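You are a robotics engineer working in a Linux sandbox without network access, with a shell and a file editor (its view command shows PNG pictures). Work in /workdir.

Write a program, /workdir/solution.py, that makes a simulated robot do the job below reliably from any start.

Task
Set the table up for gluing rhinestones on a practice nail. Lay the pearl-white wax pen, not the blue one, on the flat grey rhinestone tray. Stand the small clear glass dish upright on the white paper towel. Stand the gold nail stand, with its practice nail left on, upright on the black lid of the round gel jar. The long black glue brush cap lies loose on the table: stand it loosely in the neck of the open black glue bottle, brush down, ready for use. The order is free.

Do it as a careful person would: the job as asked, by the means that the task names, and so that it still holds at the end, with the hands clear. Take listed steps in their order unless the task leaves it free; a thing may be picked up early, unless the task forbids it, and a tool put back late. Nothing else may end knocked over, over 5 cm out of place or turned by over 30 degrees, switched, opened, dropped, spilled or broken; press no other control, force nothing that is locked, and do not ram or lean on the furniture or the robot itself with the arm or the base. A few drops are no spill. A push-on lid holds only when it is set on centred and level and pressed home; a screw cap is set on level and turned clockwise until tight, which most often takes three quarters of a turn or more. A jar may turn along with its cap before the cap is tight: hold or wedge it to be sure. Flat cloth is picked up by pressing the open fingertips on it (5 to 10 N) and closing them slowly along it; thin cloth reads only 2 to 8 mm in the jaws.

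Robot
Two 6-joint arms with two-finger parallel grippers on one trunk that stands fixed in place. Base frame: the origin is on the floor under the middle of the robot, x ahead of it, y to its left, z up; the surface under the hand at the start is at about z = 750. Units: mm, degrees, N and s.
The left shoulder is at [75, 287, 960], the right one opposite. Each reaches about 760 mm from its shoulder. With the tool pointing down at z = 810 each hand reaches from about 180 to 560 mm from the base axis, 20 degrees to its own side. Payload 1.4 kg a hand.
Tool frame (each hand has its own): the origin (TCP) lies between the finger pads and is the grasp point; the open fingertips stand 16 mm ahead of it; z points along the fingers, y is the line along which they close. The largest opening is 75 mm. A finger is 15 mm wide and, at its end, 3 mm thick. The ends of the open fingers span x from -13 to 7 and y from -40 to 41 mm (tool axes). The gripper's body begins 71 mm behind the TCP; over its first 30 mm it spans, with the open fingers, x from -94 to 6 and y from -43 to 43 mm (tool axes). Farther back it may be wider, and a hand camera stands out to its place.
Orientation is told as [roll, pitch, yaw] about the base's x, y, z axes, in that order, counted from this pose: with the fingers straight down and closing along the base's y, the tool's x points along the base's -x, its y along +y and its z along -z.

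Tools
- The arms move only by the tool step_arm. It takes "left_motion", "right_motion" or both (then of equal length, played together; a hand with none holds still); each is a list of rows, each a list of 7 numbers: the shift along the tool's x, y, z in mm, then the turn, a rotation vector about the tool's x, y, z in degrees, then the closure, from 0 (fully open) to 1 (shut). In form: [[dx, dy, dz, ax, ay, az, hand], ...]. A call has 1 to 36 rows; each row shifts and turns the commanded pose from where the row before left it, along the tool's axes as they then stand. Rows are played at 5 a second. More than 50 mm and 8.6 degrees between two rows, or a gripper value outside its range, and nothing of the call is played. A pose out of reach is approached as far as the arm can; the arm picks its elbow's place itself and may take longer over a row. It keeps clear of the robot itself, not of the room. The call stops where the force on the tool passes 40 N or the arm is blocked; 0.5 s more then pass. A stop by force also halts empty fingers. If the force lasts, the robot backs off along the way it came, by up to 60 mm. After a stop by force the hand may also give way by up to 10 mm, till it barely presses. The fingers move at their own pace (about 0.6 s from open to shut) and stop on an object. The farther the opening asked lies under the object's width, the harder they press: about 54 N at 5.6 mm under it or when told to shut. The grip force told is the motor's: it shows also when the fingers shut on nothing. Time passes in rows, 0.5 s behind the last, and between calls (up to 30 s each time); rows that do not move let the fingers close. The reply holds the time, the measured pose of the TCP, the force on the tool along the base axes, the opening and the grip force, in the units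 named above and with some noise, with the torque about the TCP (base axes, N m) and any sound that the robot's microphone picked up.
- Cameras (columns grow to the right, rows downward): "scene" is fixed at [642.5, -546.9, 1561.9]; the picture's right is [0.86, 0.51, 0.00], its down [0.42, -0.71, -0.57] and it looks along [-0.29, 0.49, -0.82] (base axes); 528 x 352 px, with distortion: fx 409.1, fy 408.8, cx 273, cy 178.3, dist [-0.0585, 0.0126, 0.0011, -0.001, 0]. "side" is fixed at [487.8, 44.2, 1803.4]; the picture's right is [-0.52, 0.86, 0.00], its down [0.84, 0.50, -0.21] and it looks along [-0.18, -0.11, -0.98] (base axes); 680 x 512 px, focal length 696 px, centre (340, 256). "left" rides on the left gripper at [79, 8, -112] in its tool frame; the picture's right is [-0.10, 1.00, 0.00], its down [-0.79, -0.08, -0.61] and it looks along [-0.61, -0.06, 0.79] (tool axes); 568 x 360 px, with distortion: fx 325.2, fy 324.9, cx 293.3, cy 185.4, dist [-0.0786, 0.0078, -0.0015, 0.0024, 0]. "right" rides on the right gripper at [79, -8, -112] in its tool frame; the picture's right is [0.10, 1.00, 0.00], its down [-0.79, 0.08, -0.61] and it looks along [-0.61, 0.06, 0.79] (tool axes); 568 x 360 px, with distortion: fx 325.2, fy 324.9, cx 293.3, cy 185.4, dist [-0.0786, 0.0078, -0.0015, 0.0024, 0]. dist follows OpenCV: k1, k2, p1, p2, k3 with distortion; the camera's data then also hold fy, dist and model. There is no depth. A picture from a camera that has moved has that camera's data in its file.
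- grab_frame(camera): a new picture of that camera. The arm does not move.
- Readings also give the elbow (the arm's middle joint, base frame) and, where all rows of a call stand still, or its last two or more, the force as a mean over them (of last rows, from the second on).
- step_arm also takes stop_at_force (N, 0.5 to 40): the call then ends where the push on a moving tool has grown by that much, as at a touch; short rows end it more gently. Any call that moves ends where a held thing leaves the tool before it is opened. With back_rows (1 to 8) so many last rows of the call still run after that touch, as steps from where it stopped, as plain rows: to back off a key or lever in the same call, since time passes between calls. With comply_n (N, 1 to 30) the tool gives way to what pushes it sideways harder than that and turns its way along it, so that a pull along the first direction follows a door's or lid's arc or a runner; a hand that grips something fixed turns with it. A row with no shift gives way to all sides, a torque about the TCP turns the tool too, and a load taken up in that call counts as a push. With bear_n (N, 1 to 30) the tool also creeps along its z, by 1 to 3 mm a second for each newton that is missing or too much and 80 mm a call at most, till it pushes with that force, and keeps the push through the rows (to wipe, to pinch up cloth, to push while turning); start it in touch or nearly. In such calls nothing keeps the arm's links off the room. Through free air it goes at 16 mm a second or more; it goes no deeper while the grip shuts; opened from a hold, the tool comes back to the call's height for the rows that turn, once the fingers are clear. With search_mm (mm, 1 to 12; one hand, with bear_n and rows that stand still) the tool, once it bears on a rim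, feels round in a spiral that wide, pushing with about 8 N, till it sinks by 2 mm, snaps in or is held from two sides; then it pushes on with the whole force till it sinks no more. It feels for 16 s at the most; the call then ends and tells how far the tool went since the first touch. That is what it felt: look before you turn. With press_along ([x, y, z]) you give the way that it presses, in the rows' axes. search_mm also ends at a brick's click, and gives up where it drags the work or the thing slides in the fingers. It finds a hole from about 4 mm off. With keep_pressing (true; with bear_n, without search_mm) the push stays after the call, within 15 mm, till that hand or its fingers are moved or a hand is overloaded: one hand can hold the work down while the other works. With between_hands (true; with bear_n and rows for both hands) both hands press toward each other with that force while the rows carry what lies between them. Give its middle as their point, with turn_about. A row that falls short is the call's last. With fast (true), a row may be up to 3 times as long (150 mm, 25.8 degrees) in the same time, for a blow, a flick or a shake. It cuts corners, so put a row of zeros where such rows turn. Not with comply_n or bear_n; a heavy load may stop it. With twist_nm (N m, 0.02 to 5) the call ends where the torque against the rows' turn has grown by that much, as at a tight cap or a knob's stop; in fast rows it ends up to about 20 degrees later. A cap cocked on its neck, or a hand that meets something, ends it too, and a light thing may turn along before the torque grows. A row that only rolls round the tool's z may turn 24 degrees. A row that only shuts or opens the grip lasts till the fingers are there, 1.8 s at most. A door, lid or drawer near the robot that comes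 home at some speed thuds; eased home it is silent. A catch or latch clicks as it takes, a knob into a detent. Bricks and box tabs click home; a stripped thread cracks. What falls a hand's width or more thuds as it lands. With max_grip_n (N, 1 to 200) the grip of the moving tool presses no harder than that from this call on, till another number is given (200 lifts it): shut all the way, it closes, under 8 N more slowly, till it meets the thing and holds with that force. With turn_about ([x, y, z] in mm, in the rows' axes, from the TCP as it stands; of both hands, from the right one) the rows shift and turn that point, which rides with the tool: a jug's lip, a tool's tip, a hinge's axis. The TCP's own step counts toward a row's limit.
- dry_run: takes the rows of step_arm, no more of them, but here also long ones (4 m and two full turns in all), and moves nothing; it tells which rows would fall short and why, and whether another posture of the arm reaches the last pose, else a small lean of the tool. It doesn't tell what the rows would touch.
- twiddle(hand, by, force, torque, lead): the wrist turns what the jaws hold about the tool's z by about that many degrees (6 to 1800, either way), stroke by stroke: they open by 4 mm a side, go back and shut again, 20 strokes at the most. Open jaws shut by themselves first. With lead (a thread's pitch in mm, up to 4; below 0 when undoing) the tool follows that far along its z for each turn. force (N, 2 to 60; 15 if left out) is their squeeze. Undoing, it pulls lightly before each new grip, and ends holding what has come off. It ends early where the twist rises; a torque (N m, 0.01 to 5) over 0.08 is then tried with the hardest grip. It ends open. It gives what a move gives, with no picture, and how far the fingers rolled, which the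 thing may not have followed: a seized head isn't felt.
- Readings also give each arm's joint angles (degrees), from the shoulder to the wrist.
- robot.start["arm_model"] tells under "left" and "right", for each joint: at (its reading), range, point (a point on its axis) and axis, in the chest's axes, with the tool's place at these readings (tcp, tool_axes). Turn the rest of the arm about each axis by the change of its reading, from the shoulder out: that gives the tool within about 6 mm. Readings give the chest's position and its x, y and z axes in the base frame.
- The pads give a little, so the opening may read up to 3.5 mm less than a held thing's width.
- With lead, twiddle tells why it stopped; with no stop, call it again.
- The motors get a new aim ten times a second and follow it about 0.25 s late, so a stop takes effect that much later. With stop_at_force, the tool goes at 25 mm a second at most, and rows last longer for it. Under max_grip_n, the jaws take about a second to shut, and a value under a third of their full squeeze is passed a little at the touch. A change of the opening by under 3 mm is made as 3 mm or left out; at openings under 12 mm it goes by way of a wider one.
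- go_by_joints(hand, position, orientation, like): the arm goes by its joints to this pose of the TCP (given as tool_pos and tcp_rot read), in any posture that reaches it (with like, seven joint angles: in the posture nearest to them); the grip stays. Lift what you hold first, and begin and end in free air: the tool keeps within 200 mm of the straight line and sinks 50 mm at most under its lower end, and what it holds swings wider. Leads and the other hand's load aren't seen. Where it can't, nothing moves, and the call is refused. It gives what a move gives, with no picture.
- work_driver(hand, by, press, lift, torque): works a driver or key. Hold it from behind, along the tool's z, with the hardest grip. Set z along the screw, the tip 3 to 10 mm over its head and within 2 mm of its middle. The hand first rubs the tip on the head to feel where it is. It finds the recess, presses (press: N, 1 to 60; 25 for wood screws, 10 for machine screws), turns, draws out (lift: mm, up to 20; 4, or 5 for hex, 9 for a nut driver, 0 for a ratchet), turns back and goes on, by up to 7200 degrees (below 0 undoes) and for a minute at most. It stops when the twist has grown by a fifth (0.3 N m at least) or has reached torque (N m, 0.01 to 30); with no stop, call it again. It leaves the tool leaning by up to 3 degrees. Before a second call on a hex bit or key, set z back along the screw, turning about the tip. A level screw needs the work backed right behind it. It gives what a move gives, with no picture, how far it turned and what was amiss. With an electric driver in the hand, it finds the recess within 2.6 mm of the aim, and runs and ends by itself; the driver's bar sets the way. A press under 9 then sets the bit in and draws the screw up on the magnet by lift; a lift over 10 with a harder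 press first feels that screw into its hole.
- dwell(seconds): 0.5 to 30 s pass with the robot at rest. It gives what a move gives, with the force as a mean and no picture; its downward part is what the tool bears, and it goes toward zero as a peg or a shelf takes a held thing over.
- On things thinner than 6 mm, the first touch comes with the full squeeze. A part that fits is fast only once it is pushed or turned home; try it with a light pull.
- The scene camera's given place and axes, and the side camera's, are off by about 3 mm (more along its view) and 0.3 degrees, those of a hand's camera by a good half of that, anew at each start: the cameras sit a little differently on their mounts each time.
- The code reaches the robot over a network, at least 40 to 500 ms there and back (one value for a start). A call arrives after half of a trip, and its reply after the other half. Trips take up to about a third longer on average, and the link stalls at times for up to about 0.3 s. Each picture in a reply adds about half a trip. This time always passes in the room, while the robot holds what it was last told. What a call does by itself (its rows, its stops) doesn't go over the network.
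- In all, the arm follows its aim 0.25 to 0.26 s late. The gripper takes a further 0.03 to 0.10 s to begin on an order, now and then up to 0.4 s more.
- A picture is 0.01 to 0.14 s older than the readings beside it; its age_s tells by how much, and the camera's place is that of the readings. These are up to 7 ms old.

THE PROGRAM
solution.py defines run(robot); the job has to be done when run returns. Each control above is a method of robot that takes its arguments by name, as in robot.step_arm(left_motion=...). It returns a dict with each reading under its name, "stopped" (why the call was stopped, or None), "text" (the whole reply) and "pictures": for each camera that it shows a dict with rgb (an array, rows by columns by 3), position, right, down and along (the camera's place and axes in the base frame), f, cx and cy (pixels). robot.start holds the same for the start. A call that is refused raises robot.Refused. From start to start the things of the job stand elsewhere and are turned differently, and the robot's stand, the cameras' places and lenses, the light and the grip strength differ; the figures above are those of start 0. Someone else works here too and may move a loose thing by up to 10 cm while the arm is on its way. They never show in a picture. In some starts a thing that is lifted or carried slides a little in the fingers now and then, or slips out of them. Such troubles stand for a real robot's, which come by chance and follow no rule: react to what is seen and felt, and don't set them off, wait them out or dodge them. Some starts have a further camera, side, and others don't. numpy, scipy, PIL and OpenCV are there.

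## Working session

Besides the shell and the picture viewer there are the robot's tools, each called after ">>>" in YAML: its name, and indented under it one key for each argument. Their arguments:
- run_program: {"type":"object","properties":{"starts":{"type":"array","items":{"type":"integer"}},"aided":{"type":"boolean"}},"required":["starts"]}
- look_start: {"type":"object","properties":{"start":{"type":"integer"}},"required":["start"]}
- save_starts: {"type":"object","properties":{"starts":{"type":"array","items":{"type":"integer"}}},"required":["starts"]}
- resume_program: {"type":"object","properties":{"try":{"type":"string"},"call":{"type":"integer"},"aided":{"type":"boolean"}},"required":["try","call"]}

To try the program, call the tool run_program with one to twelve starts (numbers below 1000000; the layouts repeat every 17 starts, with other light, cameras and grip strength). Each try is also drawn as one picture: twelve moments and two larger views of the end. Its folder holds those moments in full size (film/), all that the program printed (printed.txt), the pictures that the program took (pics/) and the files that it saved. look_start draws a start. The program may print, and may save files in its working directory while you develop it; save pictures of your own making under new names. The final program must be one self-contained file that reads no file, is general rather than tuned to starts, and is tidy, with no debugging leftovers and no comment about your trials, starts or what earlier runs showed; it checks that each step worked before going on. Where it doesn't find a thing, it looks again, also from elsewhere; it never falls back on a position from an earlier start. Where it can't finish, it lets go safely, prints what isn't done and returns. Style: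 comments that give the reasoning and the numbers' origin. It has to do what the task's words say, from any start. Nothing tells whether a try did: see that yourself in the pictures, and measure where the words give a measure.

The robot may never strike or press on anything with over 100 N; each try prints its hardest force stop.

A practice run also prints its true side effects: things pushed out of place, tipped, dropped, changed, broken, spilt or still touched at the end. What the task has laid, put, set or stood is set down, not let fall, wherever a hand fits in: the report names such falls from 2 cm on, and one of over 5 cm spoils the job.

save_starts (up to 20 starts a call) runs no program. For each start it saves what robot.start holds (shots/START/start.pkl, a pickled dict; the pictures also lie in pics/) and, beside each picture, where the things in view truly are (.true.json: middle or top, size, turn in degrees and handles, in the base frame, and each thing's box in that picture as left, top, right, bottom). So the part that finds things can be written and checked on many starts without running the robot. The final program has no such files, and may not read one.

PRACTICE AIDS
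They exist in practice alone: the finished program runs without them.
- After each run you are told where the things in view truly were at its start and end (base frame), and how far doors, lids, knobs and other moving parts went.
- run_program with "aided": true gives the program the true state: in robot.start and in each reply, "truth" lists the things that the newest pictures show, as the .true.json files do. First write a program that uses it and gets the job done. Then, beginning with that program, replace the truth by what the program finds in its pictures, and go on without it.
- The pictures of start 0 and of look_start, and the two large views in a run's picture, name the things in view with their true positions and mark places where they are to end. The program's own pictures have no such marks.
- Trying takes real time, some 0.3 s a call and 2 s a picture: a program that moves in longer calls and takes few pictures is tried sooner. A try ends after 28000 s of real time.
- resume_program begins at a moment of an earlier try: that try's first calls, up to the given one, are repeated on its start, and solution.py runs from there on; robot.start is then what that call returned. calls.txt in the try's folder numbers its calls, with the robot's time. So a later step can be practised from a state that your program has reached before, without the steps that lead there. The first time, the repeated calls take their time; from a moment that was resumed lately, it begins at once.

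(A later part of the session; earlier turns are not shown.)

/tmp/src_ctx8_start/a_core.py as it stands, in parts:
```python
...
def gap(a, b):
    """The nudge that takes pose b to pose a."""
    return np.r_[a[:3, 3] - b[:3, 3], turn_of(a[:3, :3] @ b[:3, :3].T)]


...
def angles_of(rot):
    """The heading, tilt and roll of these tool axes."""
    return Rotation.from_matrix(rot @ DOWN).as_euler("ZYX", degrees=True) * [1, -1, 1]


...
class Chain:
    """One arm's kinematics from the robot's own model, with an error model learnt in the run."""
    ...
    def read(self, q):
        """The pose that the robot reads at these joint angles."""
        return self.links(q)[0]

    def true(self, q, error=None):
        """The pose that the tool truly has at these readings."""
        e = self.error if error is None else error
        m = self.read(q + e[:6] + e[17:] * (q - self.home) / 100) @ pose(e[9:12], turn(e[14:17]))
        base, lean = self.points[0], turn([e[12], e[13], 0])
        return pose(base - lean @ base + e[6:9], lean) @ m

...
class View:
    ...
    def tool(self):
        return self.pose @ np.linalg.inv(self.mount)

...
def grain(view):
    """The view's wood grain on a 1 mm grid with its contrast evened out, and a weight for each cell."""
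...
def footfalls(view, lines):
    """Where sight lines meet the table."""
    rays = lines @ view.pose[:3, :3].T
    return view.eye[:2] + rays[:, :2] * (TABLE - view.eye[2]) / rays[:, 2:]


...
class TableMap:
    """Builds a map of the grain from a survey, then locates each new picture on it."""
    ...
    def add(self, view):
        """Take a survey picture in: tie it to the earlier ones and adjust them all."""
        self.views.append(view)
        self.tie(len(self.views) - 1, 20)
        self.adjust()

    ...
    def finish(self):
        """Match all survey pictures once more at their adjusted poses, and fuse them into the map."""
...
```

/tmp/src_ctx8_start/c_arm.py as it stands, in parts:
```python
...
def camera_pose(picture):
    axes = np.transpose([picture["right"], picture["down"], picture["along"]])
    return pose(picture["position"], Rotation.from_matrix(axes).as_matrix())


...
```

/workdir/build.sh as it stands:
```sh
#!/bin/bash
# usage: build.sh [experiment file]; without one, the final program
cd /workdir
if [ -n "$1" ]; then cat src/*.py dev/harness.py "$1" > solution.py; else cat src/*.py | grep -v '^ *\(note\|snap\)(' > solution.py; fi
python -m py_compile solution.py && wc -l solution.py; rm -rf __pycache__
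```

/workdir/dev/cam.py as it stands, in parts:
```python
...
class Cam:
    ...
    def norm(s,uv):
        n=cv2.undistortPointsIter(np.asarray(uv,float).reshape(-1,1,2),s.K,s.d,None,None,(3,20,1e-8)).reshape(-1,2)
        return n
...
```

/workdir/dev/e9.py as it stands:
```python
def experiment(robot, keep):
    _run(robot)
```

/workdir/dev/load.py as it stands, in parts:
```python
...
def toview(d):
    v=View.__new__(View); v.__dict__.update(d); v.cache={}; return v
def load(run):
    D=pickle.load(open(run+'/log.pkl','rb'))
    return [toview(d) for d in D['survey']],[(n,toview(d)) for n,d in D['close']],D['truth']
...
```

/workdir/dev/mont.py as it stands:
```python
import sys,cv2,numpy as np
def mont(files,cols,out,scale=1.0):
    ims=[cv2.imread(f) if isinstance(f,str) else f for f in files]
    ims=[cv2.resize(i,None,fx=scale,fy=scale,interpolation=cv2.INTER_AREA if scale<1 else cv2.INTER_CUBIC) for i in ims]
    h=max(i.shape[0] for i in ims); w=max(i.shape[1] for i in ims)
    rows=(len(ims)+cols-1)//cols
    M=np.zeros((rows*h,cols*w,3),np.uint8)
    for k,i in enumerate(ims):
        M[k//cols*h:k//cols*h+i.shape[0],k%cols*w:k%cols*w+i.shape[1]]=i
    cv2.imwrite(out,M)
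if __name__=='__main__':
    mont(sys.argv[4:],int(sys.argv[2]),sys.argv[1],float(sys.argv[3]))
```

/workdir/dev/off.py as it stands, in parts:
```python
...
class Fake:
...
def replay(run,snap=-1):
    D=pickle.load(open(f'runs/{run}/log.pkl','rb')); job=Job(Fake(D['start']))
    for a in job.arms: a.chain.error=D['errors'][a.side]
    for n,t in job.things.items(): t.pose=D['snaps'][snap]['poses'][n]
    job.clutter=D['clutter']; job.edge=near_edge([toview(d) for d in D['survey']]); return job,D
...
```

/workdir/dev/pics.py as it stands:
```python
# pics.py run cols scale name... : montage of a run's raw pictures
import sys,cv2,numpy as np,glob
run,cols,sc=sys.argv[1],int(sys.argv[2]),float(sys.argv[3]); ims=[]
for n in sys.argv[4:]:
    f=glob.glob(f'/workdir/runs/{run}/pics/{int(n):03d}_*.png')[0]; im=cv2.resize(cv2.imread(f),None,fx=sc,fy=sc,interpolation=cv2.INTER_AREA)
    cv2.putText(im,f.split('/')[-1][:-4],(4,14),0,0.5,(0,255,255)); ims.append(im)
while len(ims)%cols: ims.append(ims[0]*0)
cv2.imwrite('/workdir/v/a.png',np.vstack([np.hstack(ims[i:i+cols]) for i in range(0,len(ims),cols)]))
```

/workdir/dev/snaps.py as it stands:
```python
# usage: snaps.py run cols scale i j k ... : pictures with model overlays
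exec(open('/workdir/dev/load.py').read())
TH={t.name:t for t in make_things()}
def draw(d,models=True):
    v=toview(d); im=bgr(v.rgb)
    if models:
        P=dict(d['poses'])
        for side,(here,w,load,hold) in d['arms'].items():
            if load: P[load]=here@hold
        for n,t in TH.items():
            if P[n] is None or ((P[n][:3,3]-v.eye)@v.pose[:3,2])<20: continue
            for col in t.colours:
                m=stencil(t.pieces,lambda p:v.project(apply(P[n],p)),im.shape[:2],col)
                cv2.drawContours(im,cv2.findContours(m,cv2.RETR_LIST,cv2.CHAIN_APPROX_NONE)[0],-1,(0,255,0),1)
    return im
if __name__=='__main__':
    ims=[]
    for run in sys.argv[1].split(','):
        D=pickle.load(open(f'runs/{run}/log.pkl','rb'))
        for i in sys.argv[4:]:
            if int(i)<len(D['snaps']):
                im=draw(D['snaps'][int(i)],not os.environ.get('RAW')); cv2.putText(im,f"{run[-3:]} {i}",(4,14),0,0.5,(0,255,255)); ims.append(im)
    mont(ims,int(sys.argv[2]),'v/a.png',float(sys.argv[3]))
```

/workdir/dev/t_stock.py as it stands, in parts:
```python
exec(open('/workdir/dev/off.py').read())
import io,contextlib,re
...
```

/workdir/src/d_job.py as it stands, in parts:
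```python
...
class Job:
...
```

View /workdir/v/a.png

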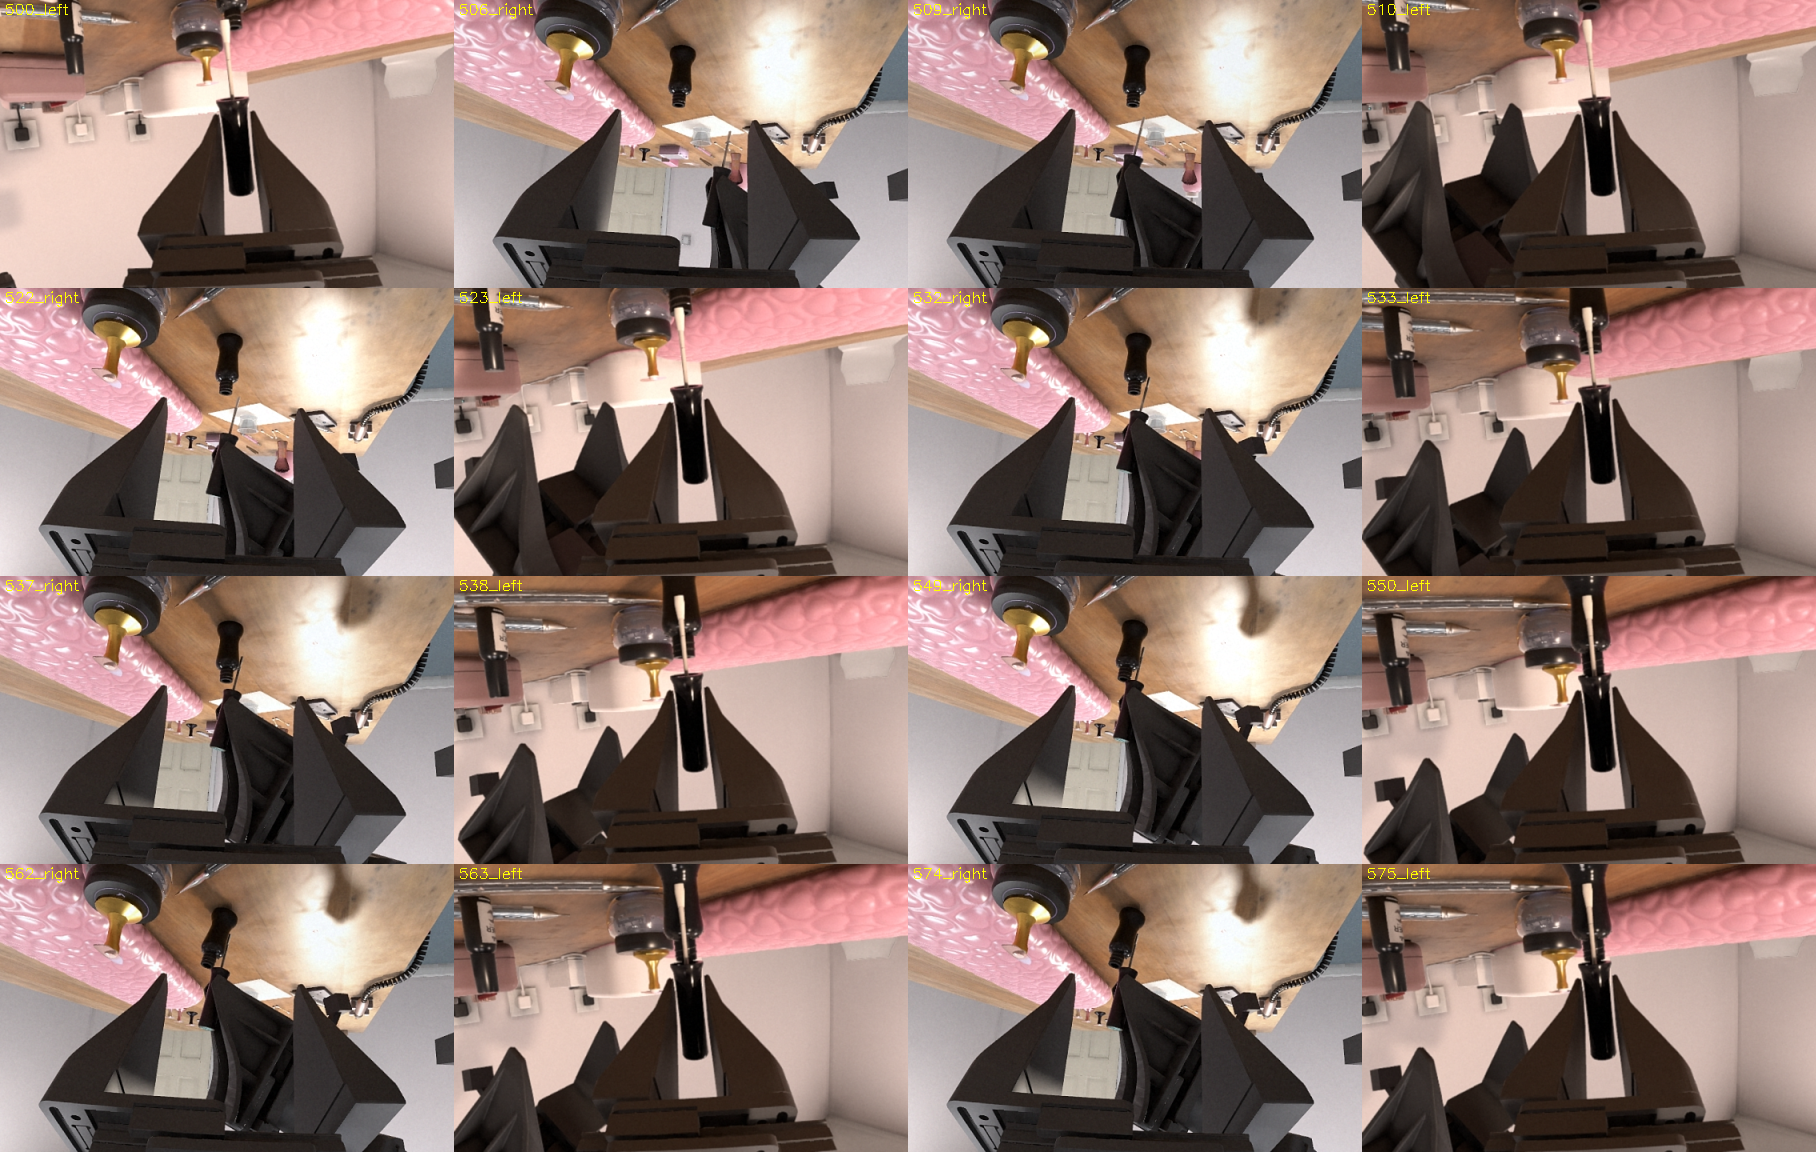

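```bash
cd /workdir; python dev/pics.py 022_start2017 4 0.8 443 462 475 478 489 500 595 596 607 608 620 621
```

```text
(no output)
```

View /workdir/v/a.png

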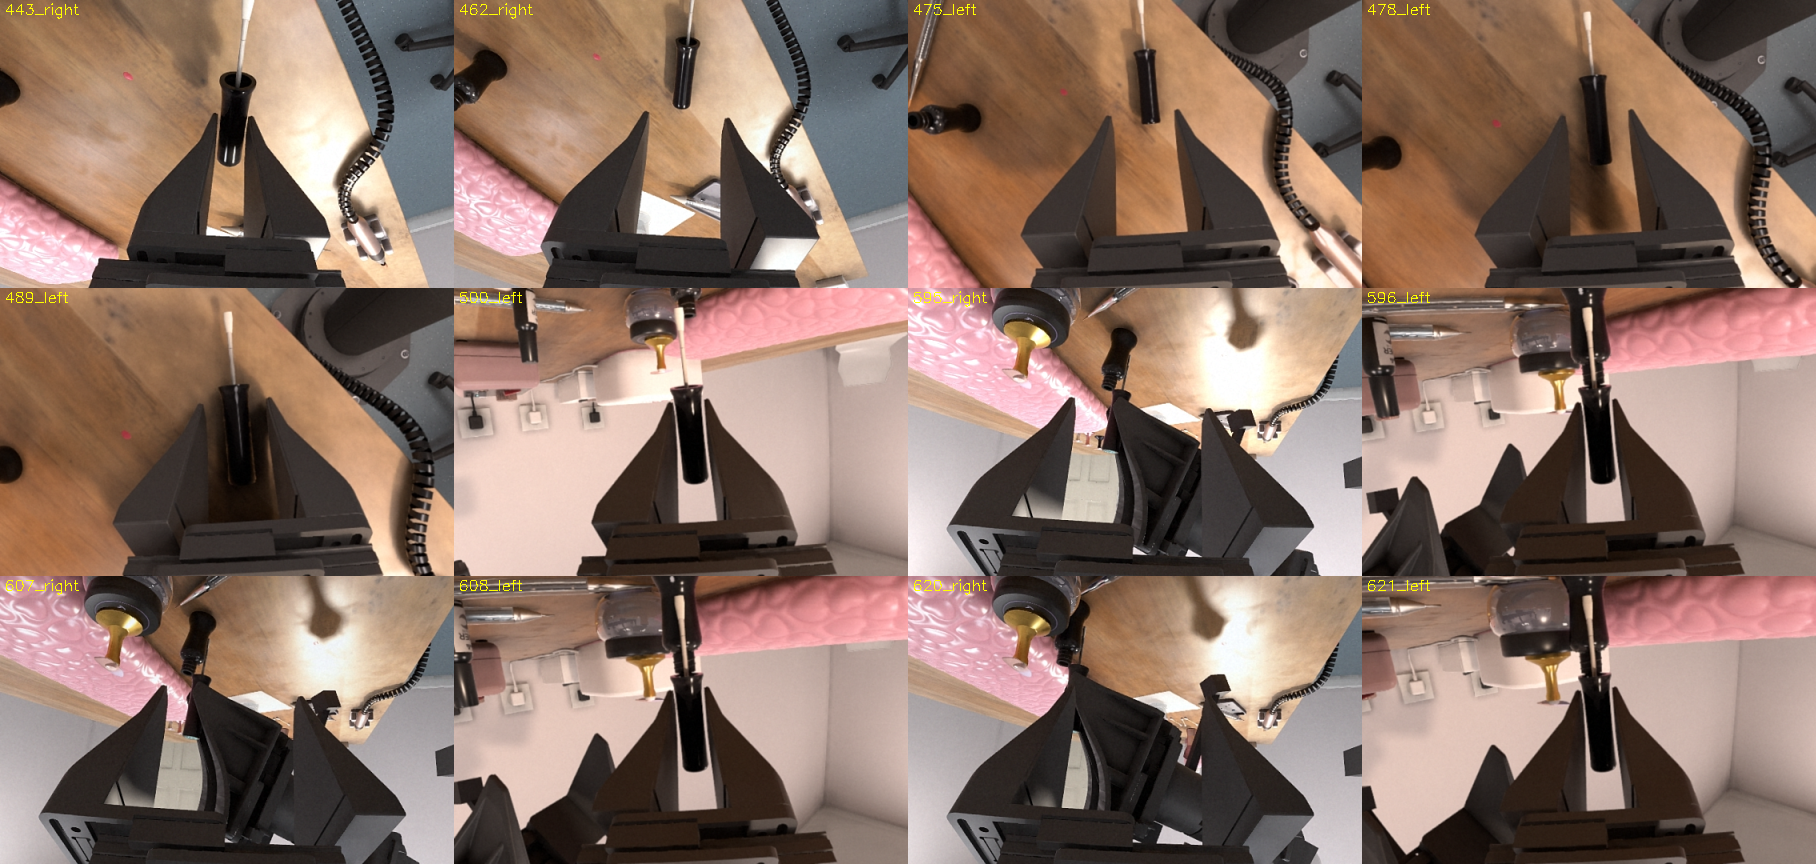

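```bash
cd /workdir; cat dev/load.py; cat > /tmp/t.py <<'E'
exec(open('/workdir/dev/load.py').read())
import json
D=pickle.load(open('runs/021_start1000/log.pkl','rb')); job_m={}
for side in('left','right'):
    ch=Chain(D['start'],side); job_m[side]=np.linalg.inv(ch.read(ch.home))@camera_pose(D['start']['pictures'][side])
for n in (443,462,475,478,489,500,506,510,514,517,520,523,533,538,550,563,575,596,608,621):
    f=glob.glob(f'runs/022_start2017/pics/{n}_*.json')[0]; side=f.split('_')[-1][:-5]; m=camera_pose(json.load(open(f)))@np.linalg.inv(job_m[side])
    print(n,side,m[:3,3].round(1),angles_of(m[:3,:3]).round(1))
E
python /tmp/t.py
```

```text
import sys,pickle,glob,time,os
os.chdir('/workdir')
for f in sorted(glob.glob('src/[a-c]_*.py')): exec(compile(open(f).read(),f,'exec'))
sys.path.insert(0,'dev')
from mont import mont
np.set_printoptions(precision=2,suppress=True,linewidth=190,sign=' ',floatmode='fixed')
def toview(d):
    v=View.__new__(View); v.__dict__.update(d); v.cache={}; return v
def load(run):
    D=pickle.load(open(run+'/log.pkl','rb'))
    return [toview(d) for d in D['survey']],[(n,toview(d)) for n,d in D['close']],D['truth']
RUNS=sorted(glob.glob('runs/00[78]_start*'),key=lambda r:int(r.split('start')[1]))
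def bgr(x): return np.ascontiguousarray(np.clip(x,0,255).astype('u1')[...,::-1])
NAMES=dict(pen='pearl wax pen',tray='rhinestone tray',dish='dappen dish',towel='paper towel',stand='gold nail stand',jar='gel jar lid',cap='glue brush cap',bottle='nail glue bottle')
def overlay(v,t,at,size=130,zoom=2.5):
    c=v.project(at[:3,3]+[0,0,t.points[:,2].mean()]); lo=c-size/2
    im=cv2.warpAffine(v.rgb,np.array([[zoom,0,-lo[0]*zoom],[0,zoom,-lo[1]*zoom]]),(int(size*zoom),)*2,flags=cv2.INTER_CUBIC)[...,::-1].copy()
    for col in t.colours:
        m=stencil(t.pieces,lambda p:(v.project(apply(at,p))-lo)*zoom,im.shape[:2],col)
        cv2.drawContours(im,cv2.findContours(m,cv2.RETR_LIST,cv2.CHAIN_APPROX_NONE)[0],-1,(0,255,0),1)
    return im
443 right [383.50 -21.90 796.60] [50.10 15.10 -1.30]
462 right [373.20 -28.60 845.90] [50.20 14.20 -1.10]
475 left [404.90 -22.00 830.20] [ 52.30 -30.90   2.60]
478 left [387.10 -38.20 790.60] [ 52.20 -31.40   2.70]
489 left [379.50 -50.30 770.10] [ 52.40 -31.90   2.40]
500 left [ 475.30 -104.00  880.00] [-40.00  57.70  -4.30]
506 right [ 467.40 -228.60  879.50] [ 71.70  42.40 -10.20]
510 left [ 507.20 -136.00  876.00] [-40.40  58.10  -4.10]
514 left [ 506.50 -134.00  870.60] [-40.30  57.90  -4.00]
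517 left [ 505.60 -133.40  867.50] [-40.20  57.90  -4.10]
520 left [ 505.90 -133.60  866.90] [-40.00  58.10  -4.40]
523 left [ 507.30 -132.80  866.90] [-39.80  58.10  -4.60]
533 left [ 507.00 -132.50  846.10] [-39.30  57.50  -5.10]
538 left [ 506.40 -132.60  836.60] [-39.30  57.70  -5.10]
550 left [ 509.50 -138.90  828.70] [-38.90  59.40  -5.70]
563 left [ 513.60 -144.40  829.80] [-39.00  59.50  -5.60]
575 left [ 514.30 -143.90  829.70] [-38.90  59.80  -5.60]
596 left [ 519.40 -147.40  828.50] [-38.30  62.30  -6.10]
608 left [ 526.50 -156.30  827.70] [-37.60  64.20  -6.90]
621 left [ 544.00 -177.90  825.80] [-36.00  68.00  -8.50]
```

```bash
cd /workdir; ./build.sh dev/e9.py; python - <<'E'
import cv2,numpy as np
ims=[]
for n in (506,509,513,522,532,537):
    im=cv2.imread(f'/workdir/runs/022_start2017/pics/{n}_right.png'); x=335 if n==506 else 285
    im=im[30:290,x-55:x+55].astype(float); im=255*(im/255)**0.6
    ims.append(cv2.resize(im.astype('u1'),None,fx=2.6,fy=2.6,interpolation=cv2.INTER_CUBIC))
cv2.imwrite('/workdir/v/a.png',np.hstack(ims))
E
```

```text
1544 solution.py
```

View /workdir/v/a.png

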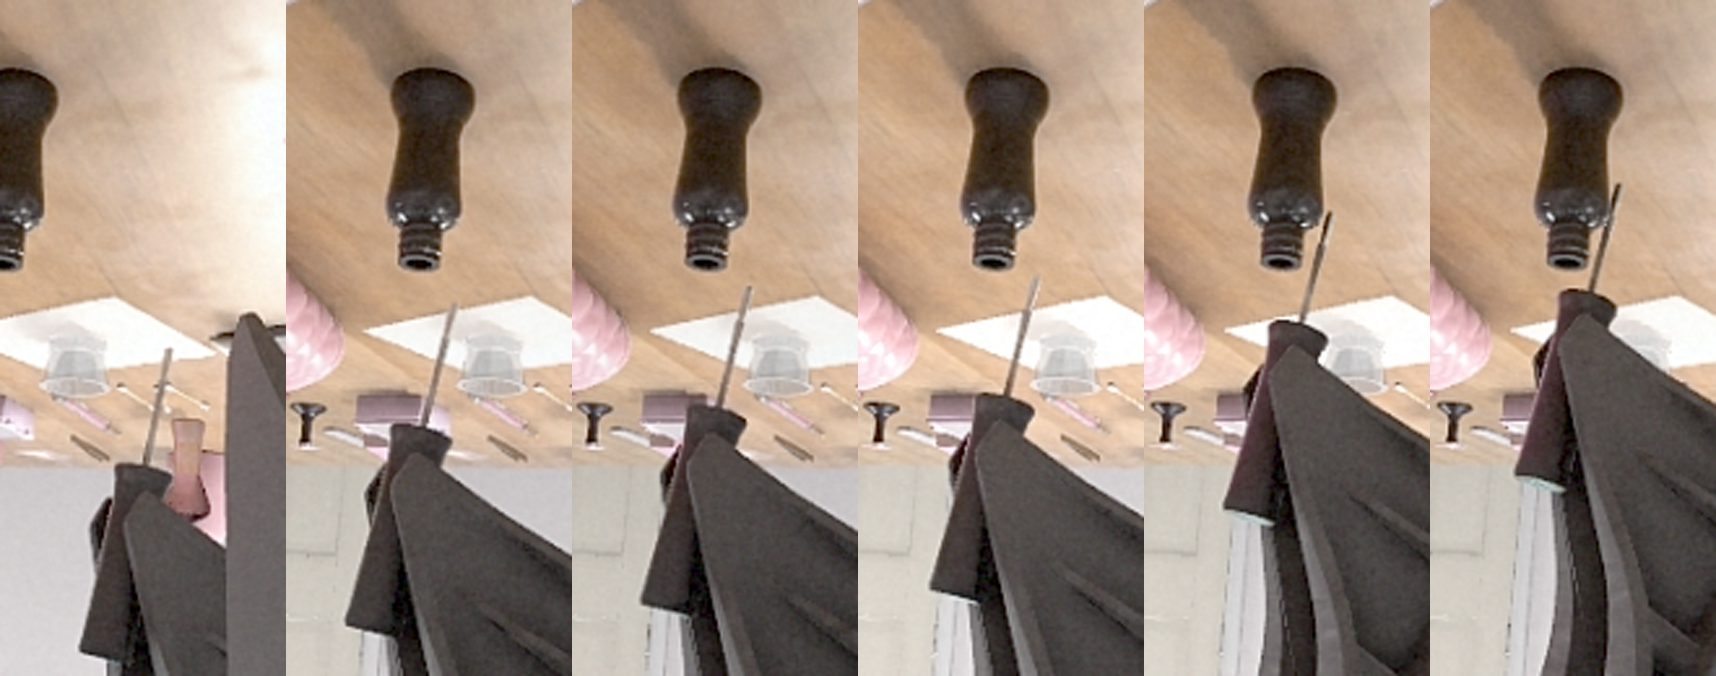

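>>> run_program:
  starts: [2017]
  aided: true

```text
start 2017: the program ran to its end; ended at 1678 s after 994 calls; force stops 0; side effects: none; picture: runs/023_start2017/film.png
truly, at the start (base frame, mm): pearl wax pen middle [385.0, -17.0, 755.0], turned 8.0 degrees; rhinestone tray middle [448.0, 139.0, 754.0], turned 106.0 degrees; dappen dish middle [471.0, 227.0, 764.0], turned 87.0 degrees; paper towel middle [569.0, 111.0, 751.0], its own corners [[606.0, 181.0, 750.0], [606.0, 181.0, 751.0], [641.0, 77.0, 751.0], [641.0, 77.0, 750.0]], 53% lying open; gold nail stand middle [500.0, -370.0, 768.0], turned 90.0 degrees; gel jar lid middle [546.0, -234.0, 789.0], turned 90.0 degrees; glue brush cap middle [468.0, -70.0, 759.0], turned 90.0 degrees; nail glue bottle middle [511.0, -141.0, 778.0], turned -145.0 degrees; primer brush cap middle [433.0, -275.0, 787.0], turned 98.0 degrees; nail drill handpiece middle [365.0, 197.0, 766.0], turned 90.0 degrees; cotton swab middle [386.0, -279.0, 752.0], turned -168.0 degrees; primer bottle middle [433.0, -275.0, 774.0], turned 98.0 degrees; handpiece cradle middle [365.0, 200.0, 761.0], turned 90.0 degrees; liner brush middle [474.0, -219.0, 755.0], turned 23.0 degrees; blue wax pen middle [433.0, -294.0, 756.0], turned -173.0 degrees; sanding band middle [365.0, 281.0, 766.0], turned to -0.0 degrees (shut 0.0, open 360.0)
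truly, at the end (base frame, mm): pearl wax pen middle [449.0, 139.0, 763.0], turned -60.0 degrees; rhinestone tray middle [448.0, 139.0, 754.0], turned 106.0 degrees; dappen dish middle [571.0, 107.0, 765.0], turned -18.0 degrees; paper towel middle [569.0, 110.0, 751.0], its own corners [[606.0, 181.0, 750.0], [606.0, 181.0, 751.0], [641.0, 77.0, 751.0], [641.0, 77.0, 750.0]], 53% lying open; gold nail stand middle [550.0, -233.0, 813.0], turned 102.0 degrees; gel jar lid middle [546.0, -234.0, 789.0], turned 90.0 degrees; glue brush cap middle [371.0, -35.0, 759.0], turned 142.0 degrees; nail glue bottle middle [511.0, -141.0, 778.0], turned -145.0 degrees; sanding band middle [365.0, 281.0, 766.0], turned to -0.0 degrees (shut 0.0, open 360.0); primer brush cap middle [433.0, -275.0, 787.0], turned 98.0 degrees; direction slider middle [403.0, -490.0, 825.0], slid to 0.0 (shut 0.0, open 14.0); cotton swab middle [386.0, -279.0, 752.0], turned -168.0 degrees; nail drill handpiece middle [365.0, 197.0, 766.0], turned 90.0 degrees; cherry brush cap middle [465.0, 335.0, 789.0], turned 76.0 degrees; handpiece cradle middle [365.0, 200.0, 761.0], turned 90.0 degrees; rose brush cap middle [473.0, 385.0, 789.0], turned 84.0 degrees
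truly, parts that move: sanding band turns from 0 (shut) to 360 (open) degrees: -0 at the start, -0 to -0 on the way, -0 at the end; direction slider slides from 0 (shut) to 14 (open) mm: 0 at the start, 0 to 0 on the way, 0 at the end; clamp lamp switch turns from -13 (shut) to 13 (open) degrees: 13 at the start, 13 to 13 on the way, 13 at the end; drill power switch turns from -13 (shut) to 13 (open) degrees: -13 at the start, -13 to -13 on the way, -13 at the end; speed dial turns from 0 (shut) to 270 (open) degrees: 0 at the start, 0 to 0 on the way, 0 at the end; rhinestone box lid turns from 0 (shut) to 115 (open) degrees: -0 at the start, -0 to -0 on the way, -0 at the end
Setback: the cap is no longer where it was.
Setback: the cap is no longer where it was.
Setback: the cap is no longer where it was.
Setback: the cap doesn't lie so that a hand can stand it up.
Setback: the cap is no longer where it was.
Setback: the cap is no longer where it was.
Done: the dish is on the towel.
Done: the pen is on the tray.
Done: the stand is on the jar.
Not done: the cap isn't seen on the bottle.
real 1561 cpu 270 calls 994
```

```bash
cd /workdir; cp /tmp/final_v2.py solution.py; grep -v '   land\|candidate' runs/023_start2017/notes.txt | awk '/plan cap|holder/{f=1} f' | cut -c1-170 | grep -v 'confirm \(tray\|towel\|jar\)\|in place \(dish\|pen\|stand\)' | head -90
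```

```text
[373|68] plan cap (np.float64(4.394017517582632), 'right', array([-3.4, 16.0,  0.0]))
[380|69] confirm cap [ 1.3  0.5  0.0  0.0  0.0  0.7] 0.73
[383|70] confirm cap [ 0.2 -0.1  0.0  0.0  0.0  0.2] 0.75
[390|70] landed -0.69 [ 0.2 -0.3 -0.7 -0.1  0.3  0.1]
[394|71] confirm cap [ 0.4  0.2  0.0  0.0  0.0  0.2] 0.75
[397|71] width 17.30
[416|72] set down -1.28 [ 1.4  0.3 -1.3  0.1 -0.1 -0.0]
[423|73] confirm cap [ 2.9 -2.5  0.0  0.0  0.0  0.1] 0.62
[428|73] holder left -45
[428|73] lookout 65 4.71 [ 65.0  40.0   0.0] 250.00 26.47
[435|74] confirm cap [-12.2   0.1   0.0   0.0   0.0   2.6] 0.10
[506|92] confirm bottle [-0.7 -0.3  0.0  0.0  0.0  0.0] 0.56
[506|92] in place cap [-0.4  0.0 -0.1 -0.3  0.1  0.0] -0.11
[506|92] confirm cap [-0.1  0.5  0.0  0.0  0.0  0.1] 0.22
[506|92] stock ['cap'] {'pen': [440.0, 142.0, 763.0], 'tray': [439.0, 142.0, 750.0], 'dish': [557.0, 112.0, 752.0], 'towel': [557.0, 112.0, 750.0], 'stand': [557.0, -230.
[506|92] holder left -45
[506|92] lookout 65 4.71 [ 65.0  40.0   0.0] 250.00 26.47
[513|93] confirm cap [-12.0   0.0   0.0   0.0   0.0   2.4] 0.10
[584|111] confirm bottle [ 0.7  0.2  0.0  0.0  0.0  0.0] 0.77
[584|111] in place cap [-1.4 -1.3  0.2  3.3 -2.2  0.0] -0.08
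[584|111] confirm cap [ 0.1 -0.4  0.0  0.0  0.0 -0.0] 0.46
[584|111] stock ['cap'] {'pen': [440.0, 142.0, 763.0], 'tray': [439.0, 142.0, 750.0], 'dish': [557.0, 111.0, 752.0], 'towel': [557.0, 111.0, 750.0], 'stand': [556.0, -229
[584|111] holder left -45
[584|111] lookout 65 4.72 [ 65.0  40.0   0.0] 250.00 26.19
[591|112] confirm cap [-12.0   0.3   0.0   0.0   0.0   2.8] 0.10
[662|130] confirm bottle [-0.0  0.1  0.0  0.0  0.0  0.0] 0.76
[662|130] in place cap [ 0.3  0.5  0.7  0.9  0.2  0.0] -0.09
[662|130] confirm cap [-0.1  0.3  0.0  0.0  0.0  0.2] 0.27
[662|130] stock ['cap'] {'pen': [440.0, 142.0, 763.0], 'tray': [439.0, 142.0, 750.0], 'dish': [557.0, 111.0, 752.0], 'towel': [557.0, 111.0, 750.0], 'stand': [556.0, -229
[662|130] plan cap (np.float64(1.6416450101858537), 'right', array([50.4, -0.0,  0.0]))
[669|131] confirm cap [ 0.2 -0.3  0.0  0.0  0.0 -0.4] 0.60
[672|132] confirm cap [-0.1  0.3  0.0  0.0  0.0 -0.1] 0.69
[680|132] landed 0.63 [ 0.5  0.3  0.6  0.2 -0.2 -0.1]
[684|133] confirm cap [-0.2 -0.2  0.0  0.0  0.0  0.1] 0.64
[687|133] width 17.30
[707|134] set down -1.52 [-0.0 -0.4 -1.5 -0.2  0.2 -0.0]
[714|135] confirm cap [ 0.7 -0.7  0.0  0.0  0.0 -0.5] 0.62
[785|153] confirm bottle [-0.0 -0.2  0.0  0.0  0.0  0.0] 0.75
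[785|153] in place cap [ 0.2  0.6 -0.1 -2.1  0.7  0.0] -0.09
[785|153] confirm cap [-0.2 -0.1  0.0  0.0  0.0  0.2] 0.42
[785|153] stock ['cap'] {'pen': [439.0, 143.0, 763.0], 'tray': [439.0, 142.0, 750.0], 'dish': [556.0, 112.0, 752.0], 'towel': [556.0, 112.0, 750.0], 'stand': [556.0, -230
[785|153] plan cap (np.float64(2.33650176203629), 'right', array([59.7, -0.0,  0.0]))
[792|154] confirm cap [ 0.1 -0.2  0.0  0.0  0.0 -0.2] 0.61
[795|155] confirm cap [-0.0  0.4  0.0  0.0  0.0 -0.1] 0.69
[802|155] landed 0.42 [-1.1 -0.7  0.4 -0.5  0.4  0.0]
[806|156] confirm cap [-0.1  0.1  0.0  0.0  0.0  0.1] 0.66
[809|156] width 17.30
[826|157] set down -0.93 [ 0.6  0.8 -0.9  0.2 -0.2  0.0]
[833|158] confirm cap [ 2.3 -2.2  0.0  0.0  0.0 -0.4] 0.62
[838|158] holder left -45
[838|158] lookout 65 4.72 [ 65.0  40.0   0.0] 250.00 26.19
[845|159] confirm cap [-12.2   1.5   0.0   0.0   0.0   3.0] 0.10
[916|177] confirm bottle [-0.1  0.1  0.0  0.0  0.0  0.0] 0.78
[916|177] in place cap [-0.2  0.8 -0.3 -1.0 -2.1  0.0] -0.11
[916|177] confirm cap [-0.2 -0.1  0.0  0.0  0.0  0.1] 0.23
[916|177] stock ['cap'] {'pen': [440.0, 142.0, 763.0], 'tray': [440.0, 142.0, 750.0], 'dish': [557.0, 112.0, 752.0], 'towel': [557.0, 112.0, 750.0], 'stand': [557.0, -230
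[916|177] holder left -45
[916|177] lookout 65 4.72 [ 65.0  40.0   0.0] 250.00 26.19
[923|178] confirm cap [-12.9   0.4   0.0   0.0   0.0   3.2] 0.11
[994|196] confirm bottle [ 0.2  0.0  0.0  0.0  0.0  0.0] 0.76
[994|196] in place cap [ 0.4 -0.2 -0.6 -0.6  2.6  0.0] -0.10
[994|196] confirm cap [ 0.2  0.1  0.0  0.0  0.0  0.0] 0.16
[994|196] stock ['cap'] {'pen': [440.0, 142.0, 763.0], 'tray': [439.0, 142.0, 750.0], 'dish': [557.0, 112.0, 752.0], 'towel': [557.0, 112.0, 750.0], 'stand': [555.0, -229
```

```bash
cd /workdir; cat > /tmp/t.py <<'E'
exec(open('/workdir/dev/off.py').read())
job,D=replay('023_start2017')
for s in D['errors']: print(s,D['errors'][s])
print(len(D['survey']))
for d in D['survey']:
    v=toview(d); ch=job.arms[v.side=='right'].chain
    print(v.side[0],v.tool[:3,3].round(0),angles_of(v.tool[:3,:3]).round(0),'model',gap(v.tool,ch.true(v.q)),'read',gap(v.tool,ch.read(v.q)).round(1))
for i in list(range(68,78))+[93,112]:
    d=D['snaps'][i]; v=toview(d); ch=job.arms[v.side=='right'].chain
    print(i,v.side[0],v.tool[:3,3].round(0),angles_of(v.tool[:3,:3]).round(0),'model',gap(v.tool,ch.true(v.q)),'read',gap(v.tool,ch.read(v.q)).round(1))
E
python /tmp/t.py | sed 's/\.00//g; s/  */ /g'; python dev/snaps.py 023_start2017 3 1 73 74 93
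```

```text
left [ 0.41 0.56 0.31 -1.56 -0.26 -1.67 -12.32 5.52 -4.92 -1.32 0.21 -3.64 0.02 -1.15 -0.15 -0.45 0.01 -0.32 0.09 -0.46 -1.46 -0.44 0.20]
right [-1.11 0.13 0.18 7.24 0.22 0.70 36.11 15.07 -8.17 1.31 1.80 -2.77 0.69 -0.36 -0.14 -0.24 -0.02 -0.14 0.10 -0.37 -0.94 -0.65 0.26]
22
l [ 245 92 997] [-2 2 -1] model [-0.52 -0.36 0.62 0.13 0.09 -0.07] read [-10.80 0.90 -1.30 -0.30 -1.90 -2.20]
l [ 225 134 962] [-2 2 -1] model [-1.04 -0.35 0.37 0.08 0.06 -0.23] read [-10.70 1.70 -1.10 -0.30 -1.90 -2.30]
r [ 304 -160 1003] [-2 -5 -2] model [-0.21 0.72 0.61 0.09 -0.15 0.08] read [ 9.70 -1.20 3.30 -2.60 5.90 -1.70]
r [ 282 -201 968] [-2 -5 -1] model [ 0.08 1.28 -0.07 0.04 -0.05 0.12] read [ 7.60 3.20 2.40 -1.90 6.40 -1.60]
l [ 243 336 955] [ 12 1 0] model [ 0.17 -0.20 -0.05 -0.09 -0.03 -0.16] read [-6.50 5.20 -1 0 -2.30 -2.50]
l [ 232 135 943] [ 1 0 0] model [-0.03 0.41 0.68 0.06 -0.04 -0.06] read [-9.50 2.80 -0.80 -0.40 -2 -2.20]
l [ 338 74 924] [-24 3 8] model [-0.08 0.34 0.17 -0.10 0 0.10] read [-10.20 1 -1.20 -0.50 -1.60 -2.10]
l [ 437 128 918] [-4 14 0] model [-0.50 -0.92 -0.25 0.05 -0.08 -0.21] read [-11.10 0.80 0.80 0.20 -1.90 -2.40]
l [ 421 203 901] [-84 6 -10] model [ 0.55 -1.01 0.14 0.01 -0.03 0.03] read [-6.20 -1.20 -0.60 -1.10 -2 -2.20]
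l [ 367 333 931] [-34 0 -0] model [ 0.04 -0.47 0.08 -0.13 -0.02 0] read [-6 1.90 -0.10 -0.50 -2.20 -2.40]
l [ 447 305 920] [21 10 -8] model [-0.02 0.33 -0.15 -0 0 0.06] read [-9.20 3.60 1.40 0.40 -2 -2.20]
l [ 371 225 921] [ 66 1 5] model [ 0.80 0.37 0.30 0.06 -0.04 0.01] read [-8.80 3.30 0.70 0.10 -1.70 -2.10]
l [ 325 422 921] [ 46 6 1] model [-0.05 -0.38 0.05 0.03 0.02 0.07] read [-7.80 4.70 0.30 0.50 -1.70 -2.30]
r [ 246 -328 942] [-10 -1 -0] model [ 0.18 0.06 -0.61 -0.07 0.12 0.06] read [ 3.60 21.10 -1.90 2.30 6.90 -1.50]
r [ 233 -131 935] [-1 -1 -1] model [-0.58 -0.33 0.68 0.02 0.07 0.07] read [13.70 -7.10 0.40 -4.20 5.10 -1.80]
r [339 -74 912] [25 3 -7] model [ 0.18 -0.42 0.39 0.04 0 -0.02] read [ 14.90 -11.10 0.90 -4.40 5 -1.80]
r [ 434 -122 911] [ 5 14 -0] model [-0.33 0.98 0 -0.05 0.01 0.23] read [ 7.50 -3.60 -7 -2.60 6.50 -1.50]
r [ 413 -199 898] [ 85 6 11] model [ 0.49 1.39 0.32 -0.02 -0.14 0.01] read [ 6.30 -2.20 1.20 -1.80 6.90 -1.50]
r [ 366 -329 929] [ 35 0 0] model [ 0.09 0.61 -0.25 0.13 0.01 0.03] read [ 0.90 12.10 -2.90 1.30 7.30 -1.50]
r [ 445 -301 917] [-20 10 8] model [-0.05 -0.68 -0.04 0.06 0.04 -0.05] read [ 2.10 12.80 -7.50 1.60 7.30 -1.70]
r [ 369 -223 920] [-66 1 -5] model [ 1.11 -1.08 -0.38 0.02 -0.12 0.10] read [ 8.50 6.80 -2.30 -0.50 6.90 -1.70]
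r [ 323 -421 919] [-45 4 -0] model [-0.41 0.16 -0.35 0.04 0.11 0.03] read [ 5.60 30.20 -6 4.60 6.10 -1.60]
68 r [478 -64 839] [-4 16 0] model [ 0.86 -0.71 -0.39 0.14 -0.10 0.08] read [11.20 -7.60 -7.90 -3.10 6.10 -1.70]
69 r [490 -59 795] [-2 16 0] model [-0.17 0.54 -0.09 -0.02 -0.10 0.15] read [ 9.90 -6.20 -7.70 -3.20 6.20 -1.60]
70 r [499 -66 768] [-2 16 -0] model [ 0.32 -0.51 -0.11 0.01 -0.09 0.13] read [ 9.90 -6.60 -7.50 -3 6.30 -1.60]
71 r [367 -39 794] [ 50 16 0] model [ 0.45 -1.28 -0.02 0.07 0.06 -0.15] read [ 14.90 -14.20 -7.40 -4.50 5.60 -1.80]
72 r [358 -49 841] [51 16 -1] model [-0.47 0.52 -0.39 0 0.01 0.11] read [ 13.70 -12.40 -8.50 -4.50 5.50 -1.60]
73 l [398 -14 832] [ 50 -30 -0] model [ 0.28 -0.31 -0.12 -0.09 -0.13 0.01] read [-11 4.80 -2.60 -0.40 -2.30 -1.90]
74 l [ 265 342 968] [20 -0 0] model [-0 -0.30 0.29 -0.05 -0.05 -0.09] read [-6.90 5.20 -0.70 0.10 -2.30 -2.40]
75 l [ 252 146 960] [10 -0 0] model [ 0.22 0.36 0.51 0.08 0.04 -0.05] read [-9.20 2.80 -0.80 -0.30 -1.90 -2.20]
76 l [ 357 83 939] [-14 3 8] model [-0 0.68 0.15 -0.03 0.08 0.09] read [-9.80 1.20 -1.20 -0.40 -1.60 -2.10]
77 l [ 456 132 935] [ 5 14 0] model [-0.52 -0.53 -0.01 -0 0.09 -0.22] read [-11.10 0.90 1 0.20 -1.70 -2.40]
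93 l [ 233 341 969] [ 0 -0 0] model [ 0.06 -0.32 -0.11 -0.04 -0.01 -0.08] read [-6.10 5 -1.30 -0.10 -2.40 -2.40]
112 l [ 239 313 970] [ 20 1 0] model [-0.10 0.69 0.05 -0.03 0.04 0.06] read [-7.20 6 -0.90 0.10 -2.20 -2.20]
```

View /workdir/v/a.png

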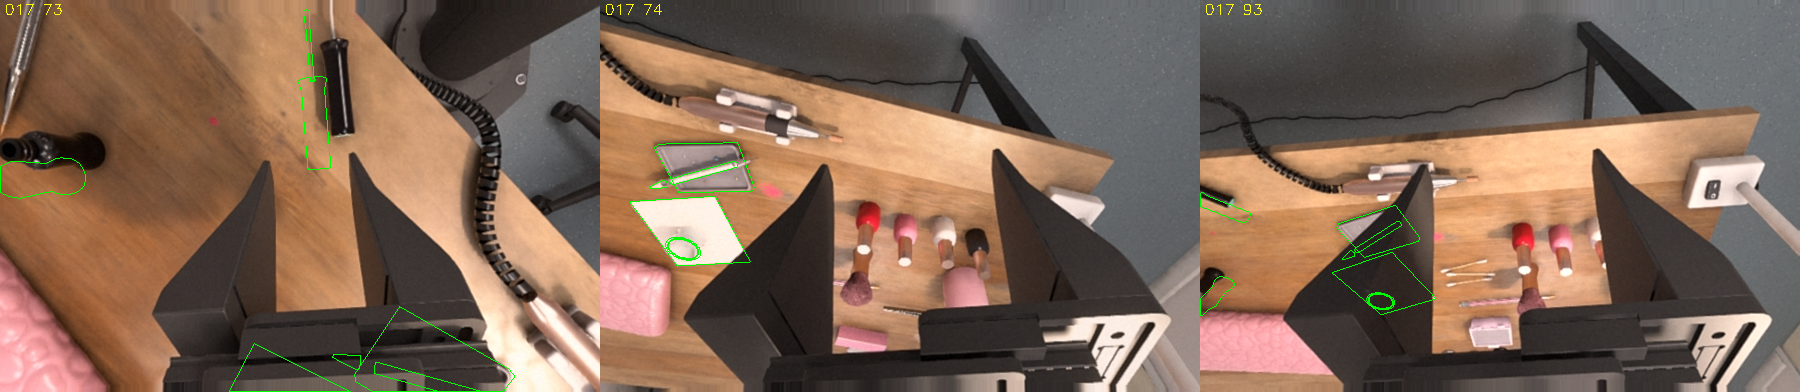

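```bash
cd /workdir; cat > dev/t_map.py <<'E'
# t_map.py run [v] : redo the survey's map offline
exec(open('/workdir/dev/off.py').read())
def remap(D,verbose=False):
    job=Job(Fake(D['start'])); T=job.table=TableMap({a.side:a.chain for a in job.arms})
    for k,d in enumerate(D['survey']):
        v=toview(d); v.pose=T.chains[v.side].true(v.q)@v.mount; before=v.pose; T.add(v)
        if verbose:
            s=[]
            for (i,j),l in T.ties.items():
                if i==k:
                    r=footfalls(T.views[i],l[0])-footfalls(T.views[j],l[1]); s.append(f"{T.views[j].side[0]}{j}:{len(r)}/{np.median(np.linalg.norm(r,axis=1)):.1f}")
            print(k,v.side[0],gap(v.pose,before).round(1),' '.join(s),'| home',*[gap(c.true(c.home),c.read(c.home))[:3].round(0) for c in T.chains.values()])
    T.finish()
    return job,T
def cross(T):
    return [(i,j,len(l[0])) for (i,j),l in T.ties.items() if T.views[i].side!=T.views[j].side]
if __name__=='__main__':
    D=pickle.load(open(f'runs/{sys.argv[1]}/log.pkl','rb')); job,T=remap(D,True); print(cross(T))
    ims=[]
    for side in ('left','right'):
        tot=w=0
        for v in T.views:
            if v.side==side: g=grain(v); tot=tot+g[0]*g[1]; w=w+g[1]
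        ims.append(np.clip(128+70*tot/(w+1e-3),0,255).astype('u1')[100:500,280:880])
    cv2.imwrite('v/a.png',cv2.resize(np.hstack(ims),None,fx=1.5,fy=1.5))
E
python dev/t_map.py 023_start2017 | sed 's/\.00//g; s/  */ /g; s/\(\.[0-9]\)0/\1/g'
```

```text
0 l [ 1.1 0.3 0.2 -0 -0.1 -0] | home [-0 -0 -0] [-0 0 0]
1 l [-1.7 5.3 -4.8 -0.9 -1.1 -2.3] l0:171/0.4 | home [ 0 -0 -3] [-0 0 0]
2 r [-0.4 4.7 0.3 -2.3 -0.2 -0.4] l1:9/1.5 | home [ 0 0 -3] [-0 -0 0]
3 r [15.8 7.2 13.3 0.5 6.7 -2.5] r2:203/0.4 | home [-5 -1 -8] [ 4 1 6]
4 l [-0.8 -4.6 0.8 0.8 -0.3 1.3] l0:99/0.4 l1:101/0.3 | home [-9 -3 -6] [ 8 2 6]
5 l [-1.1 1.1 1 0 -0.2 0.1] l1:162/0.2 l0:148/0.4 l4:89/0.3 r2:8/14.1 | home [-9 -2 -6] [ 8 2 7]
6 l [-1.3 0.4 0.6 -0.3 -0 0.1] l0:162/0.3 l1:108/0.3 l5:99/0.4 | home [-9 -2 -5] [ 9 1 7]
7 l [-1.7 0.8 0.9 0.1 -0.1 -0.2] l6:123/0.4 l0:52/0.3 l4:17/0.7 | home [-10 -1 -3] [ 9 1 9]
8 l [-0.4 -1 0.6 -0.2 -0.4 -0.1] l6:93/0.5 l0:54/0.5 l1:51/0.7 l5:44/0.6 | home [-10 0 -2] [10 -1 10]
9 l [-0.2 0.2 -0.3 -0.1 0.2 0.1] l0:77/0.3 l1:71/0.3 l6:71/0.5 l5:54/0.3 | home [-10 0 -2] [ 9 -1 10]
10 l [-0.1 1.3 0.3 0.1 -0.2 0.3] l7:91/0.4 l9:95/0.4 l6:69/0.5 l0:18/0.5 l4:37/0.5 | home [-10 0 -1] [10 -1 10]
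11 l [ 1.6 1 -0.2 0.1 -0.3 0.2] l9:100/0.4 l10:81/0.4 l0:46/0.5 l4:51/0.4 l1:41/0.5 | home [-10 0 -2] [10 -1 10]
12 l [-0.2 -0.6 0.2 0 0 0.2] l10:67/0.4 l4:76/0.4 l9:78/0.4 l11:68/0.4 l7:28/0.6 | home [-10 0 -1] [10 -1 10]
13 r [ 0.5 0.1 -3.8 -0.1 1 0.2] r2:119/0.3 r3:95/0.3 | home [-13 -0 -2] [12 -1 7]
14 r [-0.1 -0 1.4 -0.1 0.2 -0.1] r2:136/0.3 r3:113/0.3 r13:103/0.2 | home [-13 -0 -1] [12 -0 8]
15 r [ 1.6 -2.8 -2.4 0.1 0.3 0.2] r2:130/0.3 r3:114/0.4 | home [-13 0 -1] [13 -1 6]
16 r [ 0.4 -0.3 -2.2 -0 0.1 0.2] r2:101/0.3 r15:121/0.4 r3:69/0.5 | home [-14 0 -1] [13 -1 5]
17 r [-2.1 -1.1 -0.2 0.5 -0 0.1] r2:68/0.4 r15:61/0.4 r3:50/0.4 r14:41/0.3 r16:36/0.5 | home [-13 1 -1] [13 -1 5]
18 r [-0.5 -0.3 -0.8 0.2 0.1 -0] r2:86/0.4 r14:51/0.3 | home [-13 1 -1] [13 -1 5]
19 r [ 0.4 -1.3 -1 -0.1 0 -0.2] r16:76/0.4 r18:100/0.4 r2:72/0.4 r3:44/0.5 | home [-14 1 -1] [13 -1 4]
20 r [ 1.7 -1.4 -1.2 -0.1 -0.2 -0.1] r2:138/0.3 r18:93/0.4 r3:105/0.4 r14:77/0.2 | home [-14 1 -1] [13 -1 3]
21 r [-0.5 0.7 -0.1 -0 0.1 -0] r19:69/0.3 r13:72/0.2 r2:51/0.2 r18:59/0.3 | home [-14 1 -1] [13 -1 4]
[(3, np.int64(0), 8)]
```

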